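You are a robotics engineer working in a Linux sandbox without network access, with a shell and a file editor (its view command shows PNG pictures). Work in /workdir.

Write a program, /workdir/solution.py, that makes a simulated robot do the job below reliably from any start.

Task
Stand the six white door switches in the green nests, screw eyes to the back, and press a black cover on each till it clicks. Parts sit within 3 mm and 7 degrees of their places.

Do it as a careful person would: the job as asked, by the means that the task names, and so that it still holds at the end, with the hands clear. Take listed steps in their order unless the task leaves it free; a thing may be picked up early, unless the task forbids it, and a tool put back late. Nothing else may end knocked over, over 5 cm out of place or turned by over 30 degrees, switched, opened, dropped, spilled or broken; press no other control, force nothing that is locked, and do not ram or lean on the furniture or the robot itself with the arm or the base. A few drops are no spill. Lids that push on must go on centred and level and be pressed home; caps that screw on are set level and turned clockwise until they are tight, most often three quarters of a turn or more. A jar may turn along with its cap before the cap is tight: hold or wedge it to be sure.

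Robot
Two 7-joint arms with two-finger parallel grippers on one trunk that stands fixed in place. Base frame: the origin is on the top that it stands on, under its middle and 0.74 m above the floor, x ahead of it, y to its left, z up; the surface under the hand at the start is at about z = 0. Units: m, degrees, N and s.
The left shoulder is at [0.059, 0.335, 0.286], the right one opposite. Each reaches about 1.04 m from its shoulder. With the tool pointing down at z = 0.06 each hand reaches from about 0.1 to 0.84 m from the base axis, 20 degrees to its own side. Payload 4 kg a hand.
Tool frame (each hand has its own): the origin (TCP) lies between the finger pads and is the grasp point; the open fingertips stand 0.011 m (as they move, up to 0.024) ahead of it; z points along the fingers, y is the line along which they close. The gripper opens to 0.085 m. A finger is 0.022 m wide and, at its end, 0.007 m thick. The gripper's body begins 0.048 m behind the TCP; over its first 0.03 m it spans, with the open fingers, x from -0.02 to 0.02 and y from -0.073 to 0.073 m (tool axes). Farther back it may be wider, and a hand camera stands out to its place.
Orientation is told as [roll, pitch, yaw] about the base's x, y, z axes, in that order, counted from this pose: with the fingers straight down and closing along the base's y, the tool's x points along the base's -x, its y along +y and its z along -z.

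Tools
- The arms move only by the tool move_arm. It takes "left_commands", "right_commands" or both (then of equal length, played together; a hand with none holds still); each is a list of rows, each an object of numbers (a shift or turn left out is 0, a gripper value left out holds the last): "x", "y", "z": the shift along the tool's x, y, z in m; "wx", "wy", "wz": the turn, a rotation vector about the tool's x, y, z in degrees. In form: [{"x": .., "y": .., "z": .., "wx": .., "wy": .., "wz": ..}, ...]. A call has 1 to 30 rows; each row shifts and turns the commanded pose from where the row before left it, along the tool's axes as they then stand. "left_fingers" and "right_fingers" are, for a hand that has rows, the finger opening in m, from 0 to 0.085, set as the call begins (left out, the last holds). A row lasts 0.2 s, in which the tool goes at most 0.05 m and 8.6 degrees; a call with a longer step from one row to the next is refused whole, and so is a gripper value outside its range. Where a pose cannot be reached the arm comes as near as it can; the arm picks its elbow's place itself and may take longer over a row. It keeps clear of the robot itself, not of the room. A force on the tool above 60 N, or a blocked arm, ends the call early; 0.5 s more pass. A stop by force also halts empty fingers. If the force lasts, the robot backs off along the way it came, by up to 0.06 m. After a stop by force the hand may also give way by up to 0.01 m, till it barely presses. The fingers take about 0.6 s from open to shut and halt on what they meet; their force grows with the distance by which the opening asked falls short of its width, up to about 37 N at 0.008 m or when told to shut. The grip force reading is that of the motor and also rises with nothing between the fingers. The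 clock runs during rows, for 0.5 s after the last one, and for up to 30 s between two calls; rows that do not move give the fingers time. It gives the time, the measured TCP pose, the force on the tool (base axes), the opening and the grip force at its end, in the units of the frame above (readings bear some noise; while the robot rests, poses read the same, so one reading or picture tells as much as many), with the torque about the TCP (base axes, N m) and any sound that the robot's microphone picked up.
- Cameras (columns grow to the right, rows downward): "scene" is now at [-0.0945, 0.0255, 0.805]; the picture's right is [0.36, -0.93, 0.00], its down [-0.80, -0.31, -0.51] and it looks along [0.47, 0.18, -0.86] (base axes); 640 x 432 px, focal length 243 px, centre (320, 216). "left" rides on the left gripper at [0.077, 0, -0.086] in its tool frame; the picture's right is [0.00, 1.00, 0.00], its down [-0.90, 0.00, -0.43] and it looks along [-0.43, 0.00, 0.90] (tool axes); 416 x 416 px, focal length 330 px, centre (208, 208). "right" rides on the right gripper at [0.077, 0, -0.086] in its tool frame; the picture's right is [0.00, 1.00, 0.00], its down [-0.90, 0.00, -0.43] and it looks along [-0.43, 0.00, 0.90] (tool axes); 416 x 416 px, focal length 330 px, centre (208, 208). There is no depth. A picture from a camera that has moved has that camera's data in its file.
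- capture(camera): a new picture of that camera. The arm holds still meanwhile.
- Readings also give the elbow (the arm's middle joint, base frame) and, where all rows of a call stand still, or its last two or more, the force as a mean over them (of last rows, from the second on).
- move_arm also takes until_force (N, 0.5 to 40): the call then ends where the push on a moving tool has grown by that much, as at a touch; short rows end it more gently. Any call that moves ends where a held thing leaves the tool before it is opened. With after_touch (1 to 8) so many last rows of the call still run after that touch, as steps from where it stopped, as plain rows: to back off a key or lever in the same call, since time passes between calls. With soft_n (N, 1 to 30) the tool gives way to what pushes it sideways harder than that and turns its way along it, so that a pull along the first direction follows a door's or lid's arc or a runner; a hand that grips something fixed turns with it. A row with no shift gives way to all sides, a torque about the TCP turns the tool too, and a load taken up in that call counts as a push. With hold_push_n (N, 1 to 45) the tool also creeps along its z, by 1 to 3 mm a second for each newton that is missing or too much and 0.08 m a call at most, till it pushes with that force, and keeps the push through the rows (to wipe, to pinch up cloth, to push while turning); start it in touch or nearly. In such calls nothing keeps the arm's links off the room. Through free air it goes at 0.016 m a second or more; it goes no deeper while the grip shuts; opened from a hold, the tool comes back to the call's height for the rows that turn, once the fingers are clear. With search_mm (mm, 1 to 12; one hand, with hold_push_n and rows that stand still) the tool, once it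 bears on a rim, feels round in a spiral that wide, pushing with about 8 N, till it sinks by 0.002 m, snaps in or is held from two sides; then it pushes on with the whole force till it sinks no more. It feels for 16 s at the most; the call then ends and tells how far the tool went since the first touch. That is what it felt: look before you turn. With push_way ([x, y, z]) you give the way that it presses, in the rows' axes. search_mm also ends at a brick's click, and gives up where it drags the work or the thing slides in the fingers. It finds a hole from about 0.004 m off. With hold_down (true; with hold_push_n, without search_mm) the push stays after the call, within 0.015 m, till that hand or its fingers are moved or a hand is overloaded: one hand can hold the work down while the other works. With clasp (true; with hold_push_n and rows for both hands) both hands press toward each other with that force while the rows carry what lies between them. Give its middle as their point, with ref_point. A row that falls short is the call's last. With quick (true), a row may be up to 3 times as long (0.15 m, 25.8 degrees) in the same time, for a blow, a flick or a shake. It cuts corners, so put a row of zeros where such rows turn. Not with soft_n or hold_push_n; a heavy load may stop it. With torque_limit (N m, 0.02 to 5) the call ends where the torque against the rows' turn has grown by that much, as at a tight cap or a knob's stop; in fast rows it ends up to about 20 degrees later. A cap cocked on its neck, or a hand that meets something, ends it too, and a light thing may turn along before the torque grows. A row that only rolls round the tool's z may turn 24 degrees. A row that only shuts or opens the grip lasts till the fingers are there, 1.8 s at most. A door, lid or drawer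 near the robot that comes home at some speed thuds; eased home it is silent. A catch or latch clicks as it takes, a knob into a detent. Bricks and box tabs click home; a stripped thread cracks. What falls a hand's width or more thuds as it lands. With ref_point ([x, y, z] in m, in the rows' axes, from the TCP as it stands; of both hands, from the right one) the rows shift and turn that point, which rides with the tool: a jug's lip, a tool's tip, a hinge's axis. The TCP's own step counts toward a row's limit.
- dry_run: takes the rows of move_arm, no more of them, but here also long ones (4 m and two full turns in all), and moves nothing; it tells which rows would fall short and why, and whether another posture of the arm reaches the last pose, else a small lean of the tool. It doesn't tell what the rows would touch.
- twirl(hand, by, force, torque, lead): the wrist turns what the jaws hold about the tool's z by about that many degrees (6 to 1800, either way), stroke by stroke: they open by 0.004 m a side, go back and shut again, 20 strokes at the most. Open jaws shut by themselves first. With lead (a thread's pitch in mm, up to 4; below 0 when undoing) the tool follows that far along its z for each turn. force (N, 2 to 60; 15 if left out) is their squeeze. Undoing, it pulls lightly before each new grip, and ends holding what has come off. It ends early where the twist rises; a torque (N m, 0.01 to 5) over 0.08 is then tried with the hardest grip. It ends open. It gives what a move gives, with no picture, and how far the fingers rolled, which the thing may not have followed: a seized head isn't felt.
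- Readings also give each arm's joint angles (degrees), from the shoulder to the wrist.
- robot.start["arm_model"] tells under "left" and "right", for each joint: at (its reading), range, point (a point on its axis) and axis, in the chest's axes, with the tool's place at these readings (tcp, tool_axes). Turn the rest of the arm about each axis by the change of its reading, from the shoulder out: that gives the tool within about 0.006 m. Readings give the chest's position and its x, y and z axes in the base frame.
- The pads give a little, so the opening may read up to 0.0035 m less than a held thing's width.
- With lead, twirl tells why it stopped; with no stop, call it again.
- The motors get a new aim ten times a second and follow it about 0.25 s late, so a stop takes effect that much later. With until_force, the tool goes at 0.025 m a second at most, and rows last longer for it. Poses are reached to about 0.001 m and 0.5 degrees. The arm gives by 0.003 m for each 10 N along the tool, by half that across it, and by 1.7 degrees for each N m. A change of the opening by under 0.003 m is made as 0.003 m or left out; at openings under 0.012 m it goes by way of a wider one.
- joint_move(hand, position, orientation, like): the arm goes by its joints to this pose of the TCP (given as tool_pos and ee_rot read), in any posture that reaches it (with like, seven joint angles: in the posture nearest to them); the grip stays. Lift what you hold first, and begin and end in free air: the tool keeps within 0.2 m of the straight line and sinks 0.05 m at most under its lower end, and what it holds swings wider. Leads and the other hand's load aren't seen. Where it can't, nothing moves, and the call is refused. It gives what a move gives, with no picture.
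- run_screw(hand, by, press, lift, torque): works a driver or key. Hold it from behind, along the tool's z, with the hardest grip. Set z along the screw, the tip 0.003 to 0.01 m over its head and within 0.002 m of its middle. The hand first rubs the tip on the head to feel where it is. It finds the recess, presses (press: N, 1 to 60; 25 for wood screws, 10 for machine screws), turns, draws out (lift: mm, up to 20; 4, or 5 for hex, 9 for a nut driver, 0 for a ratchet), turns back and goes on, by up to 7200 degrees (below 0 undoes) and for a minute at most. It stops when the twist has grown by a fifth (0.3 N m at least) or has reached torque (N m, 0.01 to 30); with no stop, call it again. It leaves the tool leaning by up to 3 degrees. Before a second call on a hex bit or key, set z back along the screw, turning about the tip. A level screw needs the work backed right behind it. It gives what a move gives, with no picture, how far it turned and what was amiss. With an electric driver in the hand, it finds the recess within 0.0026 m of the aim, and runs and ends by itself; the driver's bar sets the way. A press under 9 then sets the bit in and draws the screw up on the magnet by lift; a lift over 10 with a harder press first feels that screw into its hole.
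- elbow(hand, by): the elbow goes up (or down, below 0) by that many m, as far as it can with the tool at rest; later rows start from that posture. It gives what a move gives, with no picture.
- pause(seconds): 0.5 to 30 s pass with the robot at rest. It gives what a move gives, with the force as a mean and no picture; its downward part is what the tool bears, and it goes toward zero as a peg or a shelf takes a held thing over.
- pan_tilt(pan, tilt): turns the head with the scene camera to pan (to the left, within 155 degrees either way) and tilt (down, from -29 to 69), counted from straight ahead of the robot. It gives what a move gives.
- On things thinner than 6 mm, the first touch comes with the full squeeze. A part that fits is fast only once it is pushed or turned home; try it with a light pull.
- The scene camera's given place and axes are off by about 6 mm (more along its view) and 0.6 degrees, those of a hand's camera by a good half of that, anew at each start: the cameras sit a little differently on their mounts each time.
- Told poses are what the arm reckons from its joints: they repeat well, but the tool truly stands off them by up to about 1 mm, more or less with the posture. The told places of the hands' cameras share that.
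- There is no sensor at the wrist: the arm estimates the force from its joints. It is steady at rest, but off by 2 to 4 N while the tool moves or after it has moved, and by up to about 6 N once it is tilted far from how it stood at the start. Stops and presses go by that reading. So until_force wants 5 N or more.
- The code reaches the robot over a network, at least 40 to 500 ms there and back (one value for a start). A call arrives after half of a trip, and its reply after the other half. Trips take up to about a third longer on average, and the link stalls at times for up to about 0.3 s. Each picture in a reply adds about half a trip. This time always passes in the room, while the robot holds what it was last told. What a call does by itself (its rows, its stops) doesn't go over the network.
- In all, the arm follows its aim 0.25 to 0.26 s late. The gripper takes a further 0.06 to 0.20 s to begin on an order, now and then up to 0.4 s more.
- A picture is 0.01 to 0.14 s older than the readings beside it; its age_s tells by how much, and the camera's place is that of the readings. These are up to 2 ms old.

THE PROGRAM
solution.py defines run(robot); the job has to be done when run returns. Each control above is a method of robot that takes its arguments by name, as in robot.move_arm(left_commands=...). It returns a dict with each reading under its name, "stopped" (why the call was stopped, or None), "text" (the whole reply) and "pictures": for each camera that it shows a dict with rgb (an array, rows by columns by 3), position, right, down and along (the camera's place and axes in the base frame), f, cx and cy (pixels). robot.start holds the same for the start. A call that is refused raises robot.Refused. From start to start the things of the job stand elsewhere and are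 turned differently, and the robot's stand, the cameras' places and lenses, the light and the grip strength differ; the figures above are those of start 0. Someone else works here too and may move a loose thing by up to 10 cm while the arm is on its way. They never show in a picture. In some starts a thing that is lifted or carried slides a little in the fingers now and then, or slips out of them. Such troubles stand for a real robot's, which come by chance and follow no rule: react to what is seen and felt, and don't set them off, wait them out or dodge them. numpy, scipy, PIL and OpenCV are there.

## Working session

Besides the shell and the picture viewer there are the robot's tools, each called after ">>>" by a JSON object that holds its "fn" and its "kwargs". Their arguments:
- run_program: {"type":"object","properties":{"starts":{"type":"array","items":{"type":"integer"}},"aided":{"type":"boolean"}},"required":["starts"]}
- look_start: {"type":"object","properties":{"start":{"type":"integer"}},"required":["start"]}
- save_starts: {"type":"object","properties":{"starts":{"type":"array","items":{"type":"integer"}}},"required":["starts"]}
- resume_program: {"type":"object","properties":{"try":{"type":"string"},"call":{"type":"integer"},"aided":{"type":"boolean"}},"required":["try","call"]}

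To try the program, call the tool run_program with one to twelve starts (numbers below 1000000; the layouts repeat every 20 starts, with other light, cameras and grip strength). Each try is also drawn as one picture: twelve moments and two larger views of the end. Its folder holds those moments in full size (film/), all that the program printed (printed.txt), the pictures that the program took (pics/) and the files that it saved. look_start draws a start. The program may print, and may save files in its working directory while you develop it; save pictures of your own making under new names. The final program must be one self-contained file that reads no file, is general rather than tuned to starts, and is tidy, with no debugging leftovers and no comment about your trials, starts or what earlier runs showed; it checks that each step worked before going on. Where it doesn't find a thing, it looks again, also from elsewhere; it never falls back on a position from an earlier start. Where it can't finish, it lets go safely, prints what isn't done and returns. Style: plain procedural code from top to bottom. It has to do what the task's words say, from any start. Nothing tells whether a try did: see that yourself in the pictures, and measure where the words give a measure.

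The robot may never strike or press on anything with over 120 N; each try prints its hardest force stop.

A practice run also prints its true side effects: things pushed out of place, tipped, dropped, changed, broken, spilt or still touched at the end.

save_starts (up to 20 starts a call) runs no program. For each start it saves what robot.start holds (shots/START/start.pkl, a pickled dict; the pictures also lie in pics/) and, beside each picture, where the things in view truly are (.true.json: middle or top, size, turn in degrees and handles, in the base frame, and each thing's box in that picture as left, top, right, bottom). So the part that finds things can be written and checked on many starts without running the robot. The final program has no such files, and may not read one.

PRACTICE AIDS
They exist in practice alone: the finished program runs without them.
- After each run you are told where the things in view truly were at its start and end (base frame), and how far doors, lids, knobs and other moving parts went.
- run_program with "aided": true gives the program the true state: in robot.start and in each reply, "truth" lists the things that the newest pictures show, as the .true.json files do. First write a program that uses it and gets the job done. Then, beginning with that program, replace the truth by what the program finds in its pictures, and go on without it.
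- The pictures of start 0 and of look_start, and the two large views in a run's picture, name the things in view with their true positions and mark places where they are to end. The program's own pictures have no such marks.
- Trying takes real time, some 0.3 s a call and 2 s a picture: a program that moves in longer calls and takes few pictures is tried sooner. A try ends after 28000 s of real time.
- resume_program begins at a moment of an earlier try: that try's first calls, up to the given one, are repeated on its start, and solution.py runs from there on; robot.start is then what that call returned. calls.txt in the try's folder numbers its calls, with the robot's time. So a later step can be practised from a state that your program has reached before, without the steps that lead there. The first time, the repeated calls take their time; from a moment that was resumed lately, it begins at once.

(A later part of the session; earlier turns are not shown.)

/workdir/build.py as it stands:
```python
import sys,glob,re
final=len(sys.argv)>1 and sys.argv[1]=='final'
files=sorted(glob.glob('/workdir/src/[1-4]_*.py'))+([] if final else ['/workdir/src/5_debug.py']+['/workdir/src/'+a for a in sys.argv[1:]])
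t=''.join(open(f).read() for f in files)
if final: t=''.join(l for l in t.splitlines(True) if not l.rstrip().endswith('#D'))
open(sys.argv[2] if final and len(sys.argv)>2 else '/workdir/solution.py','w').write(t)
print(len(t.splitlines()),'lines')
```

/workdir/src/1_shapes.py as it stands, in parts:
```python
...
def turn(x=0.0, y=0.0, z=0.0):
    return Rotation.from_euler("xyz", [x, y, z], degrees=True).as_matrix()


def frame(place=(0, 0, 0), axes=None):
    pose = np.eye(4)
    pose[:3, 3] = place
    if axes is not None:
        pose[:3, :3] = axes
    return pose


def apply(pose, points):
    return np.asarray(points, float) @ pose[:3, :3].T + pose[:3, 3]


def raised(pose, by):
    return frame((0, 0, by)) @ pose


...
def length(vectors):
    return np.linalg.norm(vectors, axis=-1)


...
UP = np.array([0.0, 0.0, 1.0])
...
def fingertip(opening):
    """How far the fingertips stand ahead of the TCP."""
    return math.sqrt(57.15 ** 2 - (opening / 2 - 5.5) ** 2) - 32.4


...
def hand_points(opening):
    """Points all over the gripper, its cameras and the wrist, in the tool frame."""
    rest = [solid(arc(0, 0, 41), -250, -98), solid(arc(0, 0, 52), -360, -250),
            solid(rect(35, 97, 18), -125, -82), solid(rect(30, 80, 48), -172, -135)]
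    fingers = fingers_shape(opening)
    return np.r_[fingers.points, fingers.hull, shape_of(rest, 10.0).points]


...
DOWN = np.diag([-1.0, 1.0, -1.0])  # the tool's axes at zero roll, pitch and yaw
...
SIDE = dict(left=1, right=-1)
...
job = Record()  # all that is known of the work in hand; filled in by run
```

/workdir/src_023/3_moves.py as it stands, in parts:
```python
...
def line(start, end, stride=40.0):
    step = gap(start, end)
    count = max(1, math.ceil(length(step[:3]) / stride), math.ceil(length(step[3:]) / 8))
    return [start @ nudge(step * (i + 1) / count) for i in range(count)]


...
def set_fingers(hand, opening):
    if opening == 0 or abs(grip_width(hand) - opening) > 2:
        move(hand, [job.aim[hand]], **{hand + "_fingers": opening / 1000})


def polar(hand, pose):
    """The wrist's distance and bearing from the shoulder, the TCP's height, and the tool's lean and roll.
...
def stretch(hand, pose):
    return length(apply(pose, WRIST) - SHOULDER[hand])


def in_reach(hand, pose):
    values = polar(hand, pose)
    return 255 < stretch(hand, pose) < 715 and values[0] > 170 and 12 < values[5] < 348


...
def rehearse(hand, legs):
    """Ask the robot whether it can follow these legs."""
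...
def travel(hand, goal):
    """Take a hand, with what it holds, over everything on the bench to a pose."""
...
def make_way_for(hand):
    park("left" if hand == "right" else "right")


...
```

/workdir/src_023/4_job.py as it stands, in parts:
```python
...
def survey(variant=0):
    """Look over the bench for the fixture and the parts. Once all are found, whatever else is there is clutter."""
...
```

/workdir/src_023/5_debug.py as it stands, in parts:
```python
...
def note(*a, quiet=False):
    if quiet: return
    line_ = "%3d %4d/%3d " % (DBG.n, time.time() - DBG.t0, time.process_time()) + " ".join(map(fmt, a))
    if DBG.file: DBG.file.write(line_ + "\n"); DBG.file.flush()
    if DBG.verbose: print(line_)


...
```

View /workdir/v/a.png

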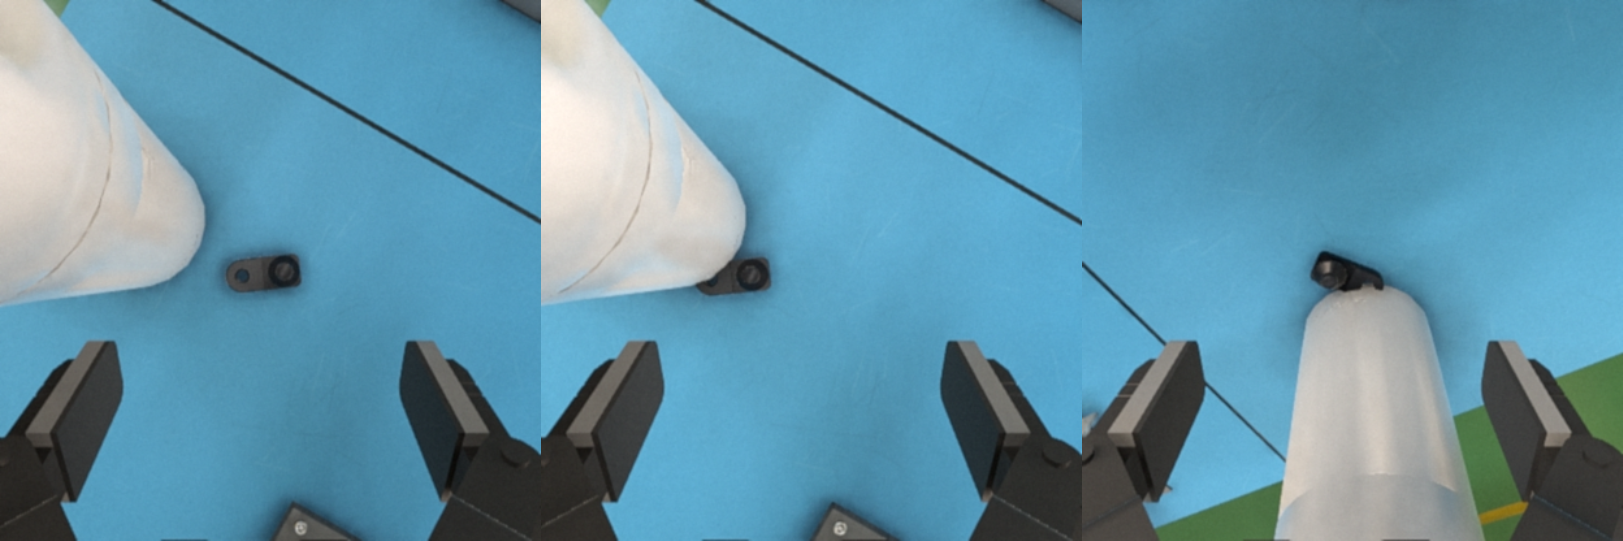

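```bash
cd /workdir && cat > src/x_tight.py <<'E'


# ---- test: how close to the column may the fingers go?
def assemble():
    survey(0)
    job.loose = []
    centre = np.array([59, 335, 0])
    for hand in SIDE:
        make_way_for(hand)
        for bearing in (-21, -50, 10):
            for lean, flip, opening, tipz in product((30, 45, 58, 70), (0, 180), (0,), (12,)):
                axes = turn(z=bearing) @ turn(y=lean) @ DOWN @ turn(z=flip)
                def pose_at(r): return frame(centre + turn(z=bearing)[:, 0] * r + UP * (tipz + 11 * math.sin(math.radians(lean))) - axes[:, 2] * fingertip(22), axes)
                set_fingers(hand, 22)
                start = raised(pose_at(120), 30)
                if not (in_reach(hand, start) and travel(hand, start)):
                    note("TIGHT", hand, bearing, lean, flip, "no way", in_reach(hand, start), polar(hand, start).round(), round(stretch(hand, start)))
                    continue
                good = None
                for r in (80, 70, 65, 60, 55, 50, 45):
                    if not rehearse(hand, [line(start, pose_at(r), 15)]): break
                    good = r
                note("TIGHT", hand, bearing, lean, flip, "tip to", good, good and round(length((apply(pose_at(good), hand_points(22)) - centre)[:, :2]).min()))
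    raise Stop
E
python3 build.py x_tight.py
```

```text
1608 lines
```

>>> {"fn": "run_program", "kwargs": {"starts": [16], "aided": true}}

```text
start 16: the program ran to its end; ended at 229 s after 215 calls; force stops 0; side effects: none; picture: runs/027_start16/film.png
truly, at the start (base frame, m): white door switch middle [0.242, -0.061, 0.008], turned 13.0 degrees; white door switch middle [0.242, -0.126, 0.008], turned 1.0 degrees; white door switch middle [0.322, -0.063, 0.008], turned -20.0 degrees; white door switch middle [0.322, -0.126, 0.008], turned -4.0 degrees; white door switch middle [0.402, -0.063, 0.008], turned -20.0 degrees; white door switch middle [0.402, -0.126, 0.008], turned 7.0 degrees; black switch cover middle [0.087, 0.096, 0.008], turned -26.0 degrees; black switch cover middle [0.309, 0.291, 0.008], turned 25.0 degrees; black switch cover middle [0.174, 0.129, 0.008], turned 89.0 degrees; black switch cover middle [0.357, 0.345, 0.008], turned 177.0 degrees; black switch cover middle [0.359, 0.238, 0.008], turned 168.0 degrees; black switch cover middle [0.137, 0.217, 0.008], turned -163.0 degrees; fifth switch plunger middle [0.405, -0.064, 0.031], slid to 0.0 (shut 0.0, open 0.008); sixth switch plunger middle [0.406, -0.125, 0.031], slid to 0.0 (shut 0.0, open 0.008); leaflet middle [0.595, 0.054, 0.133], turned -83.0 degrees; steel spring middle [0.333, -0.255, 0.007], turned -90.0 degrees
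truly, at the end (base frame, m): white door switch middle [0.242, -0.061, 0.008], turned 13.0 degrees; white door switch middle [0.242, -0.126, 0.008], turned 1.0 degrees; white door switch middle [0.322, -0.063, 0.008], turned -20.0 degrees; white door switch middle [0.322, -0.126, 0.008], turned -4.0 degrees; white door switch middle [0.402, -0.063, 0.008], turned -20.0 degrees; white door switch middle [0.402, -0.126, 0.008], turned 7.0 degrees; black switch cover middle [0.087, 0.096, 0.008], turned -26.0 degrees; black switch cover middle [0.309, 0.291, 0.008], turned 25.0 degrees; black switch cover middle [0.174, 0.129, 0.008], turned 89.0 degrees; black switch cover middle [0.357, 0.345, 0.008], turned 177.0 degrees; black switch cover middle [0.359, 0.238, 0.008], turned 168.0 degrees; black switch cover middle [0.137, 0.217, 0.008], turned -163.0 degrees; sixth cover tip middle [0.15, 0.221, 0.018], slid to 0.0 (shut 0.0, open 0.004); first switch plunger middle [0.246, -0.061, 0.031], slid to 0.0 (shut 0.0, open 0.008); leaflet middle [0.466, 0.71, 0.133], turned -90.0 degrees; third switch plunger middle [0.325, -0.064, 0.031], slid to 0.0 (shut 0.0, open 0.008)
truly, parts that move: fifth switch plunger slides from 0 (shut) to 8 (open) mm: 0 at the start, 0 to 0 on the way, 0 at the end; sixth switch plunger slides from 0 (shut) to 8 (open) mm: 0 at the start, 0 to 0 on the way, 0 at the end; fourth cover tip slides from 0 (shut) to 4 (open) mm: 0 at the start, 0 to 0 on the way, 0 at the end; fifth cover tip slides from 0 (shut) to 4 (open) mm: 0 at the start, 0 to 0 on the way, 0 at the end; third cover tip slides from 0 (shut) to 4 (open) mm: 0 at the start, 0 to 0 on the way, 0 at the end; first cover tip slides from 0 (shut) to 4 (open) mm: 0 at the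 start, 0 to 0 on the way, 0 at the end; sixth cover tip slides from 0 (shut) to 4 (open) mm: 0 at the start, 0 to 0 on the way, 0 at the end; first switch plunger slides from 0 (shut) to 8 (open) mm: 0 at the start, 0 to 0 on the way, 0 at the end
stopped early
```

```bash
cd /workdir; ls runs | tail -20; grep TIGHT runs/027_start16/log.txt | head -60; cat src/x_tight.py
```

```text
024_start225
025_start215
025_start223
025_start224
025_start226
025_start227
025_start228
026_start229
026_start230
026_start231
026_start232
026_start233
026_start234
026_start235
026_start236
026_start237
026_start238
026_start239
026_start245
027_start16
 27   83/ 27 TIGHT left -21 30 0 no way False (284 -20 69 11 28 359) 288
 33   88/ 27 TIGHT left -21 30 180 tip to 65 57
 33   88/ 27 TIGHT left -21 45 0 no way False (353 -20 67 16 42 359) 353
 40   91/ 27 TIGHT left -21 45 180 tip to 60 53
 40   91/ 27 TIGHT left -21 58 0 no way False (400 -20 64 21 54 359) 404
 46   94/ 27 TIGHT left -21 58 180 tip to 65 60
 46   94/ 27 TIGHT left -21 70 0 no way False (431 -20 61 25 65 359) 447
 55   99/ 27 TIGHT left -21 70 180 tip to 60 57
 55   99/ 27 TIGHT left -50 30 0 no way False (282 -50 69 23 19 360) 287
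 60  103/ 27 TIGHT left -50 30 180 tip to 70 61
 60  103/ 27 TIGHT left -50 45 0 no way False (351 -50 67 34 29 360) 351
 67  106/ 27 TIGHT left -50 45 180 tip to 60 53
 67  106/ 27 TIGHT left -50 58 0 no way False (398 -50 64 44 37 360) 403
 73  108/ 27 TIGHT left -50 58 180 tip to 65 60
 73  108/ 27 TIGHT left -50 70 0 no way False (429 -50 61 54 45 360) 445
 82  113/ 27 TIGHT left -50 70 180 tip to 60 57
 82  113/ 27 TIGHT left 10 30 0 no way False (287 11 69 -5 30 359) 291
 90  119/ 27 TIGHT left 10 30 180 tip to 65 57
 90  119/ 27 TIGHT left 10 45 0 no way False (356 11 67 -8 44 359) 356
 97  122/ 27 TIGHT left 10 45 180 tip to 60 53
 97  122/ 27 TIGHT left 10 58 0 no way False (403 11 64 -10 57 359) 407
103  124/ 28 TIGHT left 10 58 180 tip to 65 60
103  124/ 28 TIGHT left 10 70 0 no way False (433 11 61 -12 69 359) 449
112  129/ 28 TIGHT left 10 70 180 tip to 60 57
118  140/ 28 TIGHT right -21 30 0 tip to None None
124  146/ 28 TIGHT right -21 30 180 tip to 65 57
130  152/ 28 TIGHT right -21 45 0 tip to 65 58
136  158/ 28 TIGHT right -21 45 180 tip to 65 58
142  165/ 28 TIGHT right -21 58 0 tip to 65 60
148  172/ 28 TIGHT right -21 58 180 tip to 65 60
157  181/ 28 TIGHT right -21 70 0 tip to 60 57
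165  189/ 29 TIGHT right -21 70 180 tip to 65 62
171  198/ 29 TIGHT right -50 30 0 tip to 80 49
177  204/ 29 TIGHT right -50 30 180 tip to 65 57
183  211/ 29 TIGHT right -50 45 0 tip to 65 58
189  219/ 29 TIGHT right -50 45 180 tip to 65 58
195  224/ 29 TIGHT right -50 58 0 tip to 65 60
201  231/ 29 TIGHT right -50 58 180 tip to 65 60
207  237/ 29 TIGHT right -50 70 0 tip to 65 62
215  247/ 29 TIGHT right -50 70 180 tip to 65 62
215  247/ 29 TIGHT right 10 30 0 no way False (768 69 69 -5 30 301) 770
215  247/ 29 TIGHT right 10 30 180 no way False (768 69 69 -5 30 121) 770
215  247/ 29 TIGHT right 10 45 0 no way False (806 64 67 -8 44 306) 806
215  247/ 29 TIGHT right 10 45 180 no way False (806 64 67 -8 44 126) 806
215  247/ 29 TIGHT right 10 58 0 no way False (835 62 64 -10 57 308) 837
215  247/ 29 TIGHT right 10 58 180 no way False (835 62 64 -10 57 128) 837
215  247/ 29 TIGHT right 10 70 0 no way False (854 60 61 -12 69 310) 862
215  247/ 29 TIGHT right 10 70 180 no way False (854 60 61 -12 69 130) 862


# ---- test: how close to the column may the fingers go?
def assemble():
    survey(0)
    job.loose = []
    centre = np.array([59, 335, 0])
    for hand in SIDE:
        make_way_for(hand)
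        for bearing in (-21, -50, 10):
            for lean, flip, opening, tipz in product((30, 45, 58, 70), (0, 180), (0,), (12,)):
                axes = turn(z=bearing) @ turn(y=lean) @ DOWN @ turn(z=flip)
                def pose_at(r): return frame(centre + turn(z=bearing)[:, 0] * r + UP * (tipz + 11 * math.sin(math.radians(lean))) - axes[:, 2] * fingertip(22), axes)
                set_fingers(hand, 22)
                start = raised(pose_at(120), 30)
                if not (in_reach(hand, start) and travel(hand, start)):
                    note("TIGHT", hand, bearing, lean, flip, "no way", in_reach(hand, start), polar(hand, start).round(), round(stretch(hand, start)))
                    continue
                good = None
                for r in (80, 70, 65, 60, 55, 50, 45):
                    if not rehearse(hand, [line(start, pose_at(r), 15)]): break
                    good = r
                note("TIGHT", hand, bearing, lean, flip, "tip to", good, good and round(length((apply(pose_at(good), hand_points(22)) - centre)[:, :2]).min()))
    raise Stop
```

```bash
cd /workdir; wc -l src/*; cat src/1_shapes.py; cat src/3_moves.py
```

```text
  280 src/1_shapes.py
  546 src/2_vision.py
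  219 src/3_moves.py
  460 src/4_job.py
   79 src/5_debug.py
   18 src/x_aim.py
   30 src/x_collect.py
   27 src/x_drop.py
   12 src/x_flip.py
   27 src/x_perch.py
   27 src/x_probe.py
   33 src/x_reach.py
   24 src/x_tight.py
 1782 total
"""Stand six door switches in the nests of the fixture and press a cover on each.

Lengths are in mm and angles in degrees. A pose is a 4 x 4 matrix, in the base frame unless said otherwise.
Things are found by fitting the edges of their known shapes to the pictures of the hand cameras.
"""
import math
from collections import Counter
from contextlib import suppress
from functools import lru_cache
from itertools import cycle, islice, product
from types import SimpleNamespace as Record

import cv2
import numpy as np
from numpy.linalg import inv
from scipy.spatial import KDTree
from scipy.spatial.transform import Rotation


# ---------------------------------------------------------------- poses

def turn(x=0.0, y=0.0, z=0.0):
    return Rotation.from_euler("xyz", [x, y, z], degrees=True).as_matrix()


def frame(place=(0, 0, 0), axes=None):
    pose = np.eye(4)
    pose[:3, 3] = place
    if axes is not None:
        pose[:3, :3] = axes
    return pose


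def apply(pose, points):
    return np.asarray(points, float) @ pose[:3, :3].T + pose[:3, 3]


def raised(pose, by):
    return frame((0, 0, by)) @ pose


def nudge(step):
    """The pose change for a shift and a rotation vector."""
    return frame(step[:3], Rotation.from_rotvec(step[3:], degrees=True).as_matrix())


def gap(start, end):
    """The shift and the rotation vector from one pose to another, in the axes of the first."""
    change = inv(start) @ end
    return np.r_[change[:3, 3], Rotation.from_matrix(change[:3, :3]).as_rotvec(degrees=True)]


def close(one, other, mm, degrees):
    step = gap(one, other)
    return length(step[:3]) <= mm and length(step[3:]) <= degrees


def length(vectors):
    return np.linalg.norm(vectors, axis=-1)


def unit(vectors):
    return vectors / np.maximum(length(vectors), 1e-9)[..., None]


def swing(start, end):
    """The rotation vector that takes one direction to another by the shortest way."""
    axis = np.cross(start, end)
    return unit(axis) * math.degrees(math.atan2(length(axis), np.dot(start, end)))


# ---------------------------------------------------------------- shapes

UP = np.array([0.0, 0.0, 1.0])


def rect(x0, x1, half):
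    return np.array([[x0, -half], [x1, -half], [x1, half], [x0, half]], float)


def arc(x, y, radius, start=0, end=337.5, count=16):
    angles = np.radians(np.linspace(start, end, count))
    return np.c_[x + radius * np.cos(angles), y + radius * np.sin(angles)]


def at_height(outline, z):
    return np.c_[outline, np.full(len(outline), float(z))]


def solid(outline, z0, z1, upper=None, show=("bottom", "top", "side"), skip=lambda a, b: False, hollow=0.0):
    """A convex piece over an anticlockwise outline, hollow from below to some depth.

    An edge is its two ends and the normals of its two faces; show and skip say which edges can be seen in a picture.
    """
    low, high = at_height(outline, z0), at_height(outline if upper is None else upper, z1)
    side = unit(np.cross(np.roll(low, -1, 0) - low, high - low))
    edges = []
    for i in range(len(low)):
        kinds = dict(bottom=(low[i - 1], low[i], -UP, side[i - 1]), top=(high[i - 1], high[i], UP, side[i - 1]),
                     side=(low[i], high[i], side[i - 1], side[i]))
        edges += [kinds[name] for name in show if not skip(*kinds[name][:2])]
    planes = np.r_[np.c_[side, (side * low).sum(1)], [[0, 0, 1, z1], [0, 0, -1, -z0 - hollow]]]
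    return Record(edges=edges, planes=[planes], corners=[np.r_[low, high]])


def rim(outline, z, facing=UP):
    """The outline of a hole in a level face."""
    points = at_height(outline, z)
    return Record(edges=[(points[i - 1], points[i], facing, 0 * UP) for i in range(len(points))], planes=[], corners=[])


def moved(piece, pose):
    axes, place = pose[:3, :3], pose[:3, 3]
    return Record(edges=[(apply(pose, a), apply(pose, b), axes @ m, axes @ n) for a, b, m, n in piece.edges],
                  planes=[np.c_[p[:, :3] @ axes.T, p[:, 3] + p[:, :3] @ axes.T @ place] for p in piece.planes],
                  corners=[apply(pose, corners) for corners in piece.corners])


def shape_of(pieces, spacing):
    """Join pieces into a shape: points along its edges, and its convex bodies as planes and as corners."""
    rows = []
    for a, b, m, n in (edge for piece in pieces for edge in piece.edges):
        count = max(1, round(length(b - a) / spacing))
        rows += [np.r_[a + (b - a) * (i + 0.5) / count, unit(b - a), m, n] for i in range(count)]
    rows = np.array(rows)
    corners = [c for piece in pieces for c in piece.corners]
    return Record(points=rows[:, :3], ways=rows[:, 3:6], normals=(rows[:, 6:9], rows[:, 9:]), corners=corners,
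                  planes=[p for piece in pieces for p in piece.planes], hull=np.vstack(corners))


NESTS = [frame((x, y, 0)) for x in (37, -37) for y in (54, 0, -54)]
PLATE = rect(-71.4, 79.6, 87.5)
PLATE_TOP = 10.0
PIN = solid(arc(23.7, 0, 4.25), 21, 34.3, show=["top"])


def fixture_shape():
    """The origin is on the bench under the middle of the six pockets; x points to the pins that bear the eyes."""
    nest = [solid(rect(-17.8, 17.8, 12), PLATE_TOP, 26, skip=lambda a, b: min(a[0], b[0]) > 0 and a[2] < 25),
            rim(rect(-13.8, 13.8, 8.9), 26),
            solid(rect(17.8, 30, 12), PLATE_TOP, 21, skip=lambda a, b: max(a[0], b[0]) < 19), PIN]
    plate = solid(PLATE, 0, PLATE_TOP, show=["top", "side"])
    return shape_of([plate] + [moved(piece, place) for place in NESTS for piece in nest], 2.0)


def switch_shape():
    """The origin is under the middle of the body; x points to the screw eye and z along the plunger."""
    flange = np.r_[[[-13.2, -8.7]], arc(21.9, 0, 8.7, -90, 90, 13), [[-13.2, 8.7]]]
    return shape_of([
        solid(rect(-11.5, 0.9, 6.8), 0, 24.5, show=["bottom", "side"], skip=lambda a, b: a[0] > 0 and b[2] > 20),
        solid(rect(0.88, 0.9, 6.8), 0, 6.5, show=["side"], skip=lambda a, b: a[0] < 0.89),
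        solid(rect(0.9, 3.8, 6.8), 8.2, 24.5, show=[]),
        solid(rect(3.8, 11.5, 6.8), 6.5, 24.5, show=["bottom", "side"], skip=lambda a, b: a[0] < 4 and b[2] > 20),
        solid(flange, 24.5, 26),
        rim(arc(22.4, 0, 3.5), 26),
        rim(arc(22.4, 0, 3.5), 24.5, -UP),
        rim(rect(4.2, 10.2, 5.2), 6.5, -UP),
        solid(rect(-11.9, 8.9, 7.2), 26, 27.3, show=["top"]),
        solid(arc(-4.6, 0, 2.6), 27.3, 38.5)], 1.0)


def cover_shape():
    """The origin is under the middle; x points to the hole and z along the boot."""
    square_end = np.r_[arc(-20.6, 6.7, 4.2, 90, 180, 5), arc(-20.6, -6.7, 4.2, 180, 270, 5),
                       [[0.4, -10.9], [0.4, 10.9]]]
    round_end = np.r_[[[0.4, -10.9]], arc(14.05, 0, 10.9, -90, 90, 13), [[0.4, 10.9]]]
    return shape_of([
        solid(square_end, 0, 5.6, skip=lambda a, b: min(a[0], b[0]) > 0, hollow=4.5),
        solid(round_end, 0, 6.8, skip=lambda a, b: max(a[0], b[0]) < 1 and a[2] < 1, hollow=4.5),
        rim(np.r_[[[-21.8, -7.9]], arc(14.05, 0, 7.9, -90, 90, 9), [[-21.8, 7.9]]], 0, -UP),
        rim(arc(-13.75, 0, 4.85), 4.5, -UP),
        rim(arc(14.35, 0, 3.75), 4.5, -UP),
        rim(arc(13.95, 0, 4.85), 6.8),
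        solid(arc(-13.75, 0, 10.8), 5.6, 9, show=[]),
        solid(arc(-13.75, 0, 10.8), 9, 15.4, arc(-13.75, 0, 5.7), show=["bottom", "side"]),
        solid(arc(-13.75, 0, 4.95), 15.4, 18.7, show=["top", "side"])], 1.0)


def fingertip(opening):
    """How far the fingertips stand ahead of the TCP."""
    return math.sqrt(57.15 ** 2 - (opening / 2 - 5.5) ** 2) - 32.4


@lru_cache(None)
def pads_shape(opening):
    """The two finger pads, in the tool frame."""
    tip, inner, outer = fingertip(opening), opening / 2 + 0.2, opening / 2 + 6.85
    root = tip - 37.4
    outline = np.r_[[[-10.9, root], [10.9, root]],
                    arc(6, tip - 4.9, 4.9, 0, 90, 4), arc(-6, tip - 4.9, 4.9, 90, 180, 4)]

    def out_of_sight(a, b):
        return min(a[0], b[0]) < (0 if a[2] != b[2] else 10.8 if abs(a[2]) == outer else -math.inf)

    pieces = []
    for side in (1, -1):
        pad = solid(outline, *sorted((side * inner, side * outer)), skip=out_of_sight)
        seam = side * (inner + 1.5)
        pad.edges.append((np.array([10.9, root, seam]), np.array([10.9, tip - 4.9, seam]), np.eye(3)[0], 0 * UP))
        pieces.append(moved(pad, frame(axes=turn(90))))
    return shape_of(pieces, 1.0)


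def finger_pieces(opening):
    """Bodies that enclose the fingers, their links and the palm, in the tool frame."""
    tip, y = fingertip(opening), opening / 2
    knuckle = 60 + 13 * math.sin(opening / 54)
    outlines = [([(y, tip - 38), (y + 7.2, tip - 38), (y + 7.2, tip), (y, tip)], 11),
                ([(y + 7, tip - 40), (y + 15, tip - 40), (y + 13.5, tip - 6), (y + 7, tip - 6)], 8),
                ([(6, -85), (45, -92), (knuckle, -78), (y + 31, tip - 44), (y + 10, tip - 36), (y, tip - 42)], 20)]
    across = frame(axes=[[0, 0, 1], [1, 0, 0], [0, 1, 0]])
    finger = [moved(solid(np.array(outline, float), -half, half), across) for outline, half in outlines]
    return finger + [moved(piece, frame(axes=turn(z=180))) for piece in finger] + [solid(rect(-20, 20, 26), -100, -48)]


@lru_cache(None)
def fingers_shape(opening):
    return shape_of(finger_pieces(opening), 4.0)


@lru_cache(None)
def hand_points(opening):
    """Points all over the gripper, its cameras and the wrist, in the tool frame."""
    rest = [solid(arc(0, 0, 41), -250, -98), solid(arc(0, 0, 52), -360, -250),
            solid(rect(35, 97, 18), -125, -82), solid(rect(30, 80, 48), -172, -135)]
    fingers = fingers_shape(opening)
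    return np.r_[fingers.points, fingers.hull, shape_of(rest, 10.0).points]


# ---------------------------------------------------------------- what is known of the robot and the parts

DOWN = np.diag([-1.0, 1.0, -1.0])  # the tool's axes at zero roll, pitch and yaw
MOUNT = frame((77, 0, -86), turn(y=-25.5) @ turn(z=90))  # a hand camera's nominal pose in the tool frame
SIDE = dict(left=1, right=-1)
SHOULDER = {hand: np.array([60.0, 330.0 * side, 286.0]) for hand, side in SIDE.items()}
WRIST = np.array([0.0, 0.0, -309.0])  # in the tool frame
PARKING = dict(left=40, right=0)  # the bearing of an idle arm from its shoulder
OPEN = 85
PLAYS = (15, 7)  # how much wider than a part the fingers open, where there is room and where it is tight


def grasp(tip, axes, width, play):
    """A way to hold a part: the pose of the tool in the part's frame when the fingertips end at tip."""
    return Record(pose=frame(tip - axes[:, 2] * fingertip(width), axes), width=width, opening=round(width + play))


def fitting_grasps(leans, tip_x, tip_z, width):
    """Grasps that close along a part's y, with the wrist leaning along its x and the camera on either side."""
    return [grasp(np.array([tip_x(lean), 0, tip_z + 11 * abs(math.sin(math.radians(lean)))]),
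                  turn(y=lean) @ DOWN @ turn(z=flip), width, play)
            for play, flip, lean in product(PLAYS, (0, 180), leans)]


FIXTURE = fixture_shape()
LABEL = solid(rect(-69, -59.4, 35.5), 9, PLATE_TOP)
BOLTS = [solid(arc(x, y, 4.2), PLATE_TOP, 14) for x, y in product((-62.4, 70.6), (-80.5, 80.5))]
BRIGHT_SPOTS = shape_of([LABEL] + [moved(PIN, nest) for nest in NESTS] + BOLTS, 10.0)
NEST_TOP = shape_of([solid(rect(-10, 26, 6), 35, 36)], 10.0)

# level: how many parts a nest holds with this one; shade: the range of its brightness in a picture;
# seat: its pose in the nest; hover: the height over that at which it is still free to move sideways;
# rests: how it can lie on the bench, the usual way first; releases: tilts from which it settles in the usual way;
# fitting: grasps to fit it with; pinches: middle, axis and width of the pairs of faces by which it can be shifted.
SWITCH = Record(name="switch", level=1, shade=(60, math.inf), shape=switch_shape(), middle=np.array([2.0, 0, 17]),
                seat=frame((0.4, 0, PLATE_TOP)), hover=21,
                rests=[turn(y=43), turn(y=-94), turn(x=95), turn(x=-95), turn(y=160)],
                releases=[turn(y=43), turn(y=5), turn(y=65)],
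                fitting=fitting_grasps((-15, -24, -33, -43, -5), lambda lean: 0.5, 17.8, 17.6),
                pinches=[((0.5, 0, 25), 1, 17.6), ((-9, 0, 25), 1, 17.6), ((14, 0, 25), 1, 17.6),
                         ((8.7, 0, 25), 0, 43.8), ((-5, 0, 5), 1, 13.6), ((0, 0, 12), 0, 23)])
COVER = Record(name="cover", level=2, shade=(0, 140), shape=cover_shape(), middle=np.array([-2.0, 0, 6]),
               seat=frame((9.2, 0, 33)), hover=19,
               rests=[turn(), turn(x=100), turn(x=-100), turn(y=162)],
               releases=[turn(), turn(x=25), turn(x=-25), turn(y=58), turn(y=-58)],
               fitting=fitting_grasps((0, -10, 10), lambda lean: -3 - 0.15 * lean, 1.4, 22.4),
               pinches=[((-3, 0, 4), 1, 22.4), ((0, 0, 4), 0, 50), ((-14, 0, 4), 1, 22.4), ((10, 0, 4), 1, 22.4)])

job = Record()  # all that is known of the work in hand; filled in by run


# ---------------------------------------------------------------- moving

def tool_pose(hand):
    return frame(np.array(job.reading[hand + "_tool_pos"]) * 1000, turn(*job.reading[hand + "_ee_rot"]) @ DOWN)


def grip_width(hand):
    return job.reading[hand + "_grip_width"] * 1000


def rows(start, path):
    steps = [gap(a, b) * (0.001, 0.001, 0.001, 1, 1, 1) for a, b in zip([start] + path, path)]
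    return [dict(zip(("x", "y", "z", "wx", "wy", "wz"), map(float, step))) for step in steps]


def move(hand, path, **options):
    """Play a list of poses; says whether it ran to its end."""
    for i in range(0, len(path), 30):
        part = path[i:i + 30]
        job.reading = job.robot.move_arm(**{hand + "_commands": rows(job.aim[hand], part)}, **options)
        job.heard += str(job.reading.get("heard", ""))
        note("    move", hand, len(part), options, part[-1], "err", (tool_pose(hand) - part[-1])[:3, 3].round(1), round(length(gap(part[-1], tool_pose(hand))[3:]), 1), "F", job.reading[hand + "_contact_force"], "w", round(grip_width(hand), 1), job.reading["stopped"], job.reading.get("heard", ""), quiet=not (job.reading["stopped"] or job.reading.get("heard") or not close(part[-1], tool_pose(hand), 1.5, 1)))  #D
        if job.reading["stopped"] or "out of reach" in job.reading["text"]:
            job.aim[hand] = tool_pose(hand)
            return False
        job.aim[hand] = part[-1]
    return True


def line(start, end, stride=40.0):
    step = gap(start, end)
    count = max(1, math.ceil(length(step[:3]) / stride), math.ceil(length(step[3:]) / 8))
    return [start @ nudge(step * (i + 1) / count) for i in range(count)]


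def arrive(hand, path):
    """Follow a path through free air to its very end. The aim is kept in step with the readings."""
    goal = path[-1]
    for _ in range(3):
        if not move(hand, path + [goal]):
            return False
        miss = gap(goal, tool_pose(hand))
        if close(goal, tool_pose(hand), 1.5, 1):
            job.aim[hand] = goal @ nudge(0.3 * miss)
            return True
        job.aim[hand] = tool_pose(hand)
        if length(miss[:3]) > 25 or length(job.reading[hand + "_contact_force"]) > 10:
            break
        path = line(job.aim[hand], goal)
    return False


def go_straight(hand, goal):
    return arrive(hand, line(job.aim[hand], goal))


def feel_to(hand, goal, force=8, stride=5):
    """Go straight to a pose, but stop at a touch; says whether there was none."""
    return move(hand, line(job.aim[hand], goal, stride), until_force=force)


def set_fingers(hand, opening):
    if opening == 0 or abs(grip_width(hand) - opening) > 2:
        move(hand, [job.aim[hand]], **{hand + "_fingers": opening / 1000})


def polar(hand, pose):
    """The wrist's distance and bearing from the shoulder, the TCP's height, and the tool's lean and roll.

    The roll counts from the bearing, which the wrist can't roll through. So paths are made in these terms.
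    """
    x, y, _ = apply(pose, WRIST) - SHOULDER[hand]
    lean = swing(-UP, pose[:3, 2])
    upright = nudge(np.r_[0, 0, 0, -lean])[:3, :3] @ pose[:3, :3] @ DOWN
    bearing = math.degrees(math.atan2(y, x))
    roll = (math.degrees(math.atan2(upright[1, 0], upright[0, 0])) - bearing) % 360
    return np.array([math.hypot(x, y), bearing, pose[2, 3], lean[0], lean[1], roll])


def from_polar(hand, values):
    distance, bearing, z, lean_x, lean_y, roll = values
    axes = nudge(np.array([0, 0, 0, lean_x, lean_y, 0]))[:3, :3] @ turn(z=bearing + roll) @ DOWN
    place = SHOULDER[hand] + turn(z=bearing)[:, 0] * distance - axes @ WRIST
    return frame((place[0], place[1], z), axes)


def stretch(hand, pose):
    return length(apply(pose, WRIST) - SHOULDER[hand])


def in_reach(hand, pose):
    values = polar(hand, pose)
    return 255 < stretch(hand, pose) < 715 and values[0] > 170 and 12 < values[5] < 348


def sweep(hand, start, end, timing):
    """Poses between two sets of polar values. Timing gives for each value the part of the way over which it changes."""
    def pose_at(share):
        return from_polar(hand, start + (end - start) * [np.interp(share, part, (0, 1)) for part in timing])

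    shares = np.linspace(0, 1, 21)
    poses = [pose_at(share) for share in shares]
    steps = np.array([gap(a, b) for a, b in zip(poses, poses[1:])])
    effort = np.r_[0, np.cumsum(np.maximum(length(steps[:, :3]) / 36, length(steps[:, 3:]) / 7) + 1e-6)]
    even_steps = np.linspace(0, effort[-1], math.ceil(effort[-1]) + 1)
    return [pose_at(share) for share in np.interp(even_steps, effort, shares)]


def routes(hand, start, goal, points, heights):
    """Clear ways to a pose, the lowest and plainest first: each goes up, across and down."""
    first, last = polar(hand, start), polar(hand, goal)
    if start is job.aim[hand]:
        joints = job.reading[hand + "_joint angles"]
        first[5] += 360 * round((180 - SIDE[hand] * (joints[4] + joints[6]) - first[5]) / 360)
    farthest = max(730, stretch(hand, start) + 1)
    even, early, late = (0, 1), (0, 0.5), (0.5, 1)
    levels = [0] + [level for level in (100, 120, 145, 180, 240, 330) if level > min(start[2, 3], goal[2, 3])]
    orders = ((even, even), (early, late), (late, early))
    for level, (out, around), turning in product(levels, orders, (even, early, late)):
        first[2], last[2] = max(start[2, 3], level), max(goal[2, 3], level)
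        across = sweep(hand, first, last, (out, around, out, turning, turning, turning))
        in_between = (pose for a, b in zip(across, across[1:]) for pose in line(a, b, 15))
        if (all(stretch(hand, pose) < farthest for pose in across)
                and all(room(heights, points, pose) > 10 for pose in in_between)):
            legs = [(start, across[0]), None, (across[-1], goal)]
            yield [line(*leg) if leg else across[1:] for leg in legs if not (leg and close(*leg, 0.01, 0.01))]


def rehearse(hand, legs):
    """Ask the robot whether it can follow these legs."""
    stride = math.ceil(sum(map(len, legs)) / (30 - len(legs)))
    path = [pose for leg in legs for pose in leg[::-stride][::-1]]
    try:
        answer = job.robot.dry_run(**{hand + "_commands": rows(job.aim[hand], path)})
    except job.robot.Refused:
        return False
    if hand + " hand would fall short" in answer: note("    dry run", hand, len(path), str(answer[hand + " hand would fall short"])[:200])  #D
    return hand + " hand would fall short" not in answer


def carried_points(opening, kind=None, pose=None):
    points = hand_points(round(opening))
    return np.r_[points, apply(pose, kind.shape.hull)] if kind else points


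def travel(hand, goal):
    """Take a hand, with what it holds, over everything on the bench to a pose."""
    held = (job.held.kind, job.held.pose) if job.held else ()
    for legs in islice(routes(hand, job.aim[hand], goal, carried_points(grip_width(hand), *held), height_map()), 6):
        if rehearse(hand, legs):
            job.parked.discard(hand)
            return all(arrive(hand, leg) for leg in legs)
    return False


def park(hand):
    """Hold an arm up at its own side. There is a wall on the right, so that arm points straight ahead."""
    for distance, z, roll in product((380, 300), (340, 200), (180, polar(hand, job.aim[hand])[5])):
        if hand not in job.parked and travel(hand, from_polar(hand, (distance, PARKING[hand], z, 0, 0, roll))):
            job.parked.add(hand)
    if hand not in job.parked: note("park failed", hand)  #D


def make_way_for(hand):
    park("left" if hand == "right" else "right")


def unfold_wrist(hand):
    """Bring back a wrist that has bent over backwards, by way of a pose with the hand in line with the forearm."""
    make_way_for(hand)
    if not any(travel(hand, from_polar(hand, (330, -45 * SIDE[hand], 340, 0, 0, roll))) for roll in (90, 270)):
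        return
    start = job.aim[hand]
    wrist = frame(apply(start, WRIST))
    lift = swing(-UP, wrist[:3, 3] - np.array(job.reading[hand + "_elbow"]) * 1000)
    path = [wrist @ nudge(np.r_[0, 0, 0, lift * share]) @ inv(wrist) @ start for share in np.linspace(0, 0.88, 14)]
    if rehearse(hand, [path]) and arrive(hand, path):
        joints = job.reading[hand + "_joint angles"]
        note("UNFOLD", hand, joints)  #D
        with suppress(job.robot.Refused):
            job.reading = job.robot.joint_move(hand=hand, position=job.reading[hand + "_tool_pos"],
                                               orientation=job.reading[hand + "_ee_rot"],
                                               like=[*joints[:4], 0, 10, (joints[4] + joints[6] + 180) % 360 - 180])
        job.aim[hand] = tool_pose(hand)
        note("UNFOLD", hand, job.reading[hand + "_joint angles"], gap(path[-1], job.aim[hand]).round(1))  #D
        arrive(hand, path[-2::-1])
    note("UNFOLD", hand, job.reading[hand + "_joint angles"])  #D


def capture(hand):
    shot = job.robot.capture(camera=hand)["pictures"][hand]
    axes = Rotation.from_matrix(np.c_[shot["right"], shot["down"], shot["along"]]).as_matrix() @ MOUNT[:3, :3].T
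    return picture(shot, hand, frame(tool_pose(hand)[:3, 3], axes), grip_width(hand))


def view(target, distance, variant=0, hands=tuple(SIDE)):
    """Take a picture of a place on the bench from above, with an empty hand. Variants look from other sides."""
    heights, options = height_map(), []
    for hand, yaw, lean in product(hands, range(0, 360, 30), (25, 10, -5)):
        axes = turn(y=lean, z=yaw) @ DOWN
        pose = frame(np.array([*target[:2], 0]) - axes @ apply(MOUNT, (0, 0, distance)), axes)
        if in_reach(hand, pose) and room(heights, hand_points(OPEN), pose) > 10:
            values, now = polar(hand, pose), polar(hand, job.aim[hand])
            cost = abs(lean - (10 if variant else 25)) * 15 + abs(values[0] - 450) * 0.5 + 100 * (hand in job.parked)
            options.append((cost + abs(abs(values[5] - now[5]) - (120 if variant else 0)) * 0.6, hand, pose))
    for _, hand, pose in sorted(options, key=lambda option: option[0])[:10]:
        make_way_for(hand)
        if travel(hand, pose):
            if hand not in job.calibrated:
                set_fingers(hand, 40)
                narrow = capture(hand)
                set_fingers(hand, OPEN)
                calibrate([narrow, capture(hand)])
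            set_fingers(hand, OPEN)
            return capture(hand)
    note("no view of", target)  #D
    return None
```

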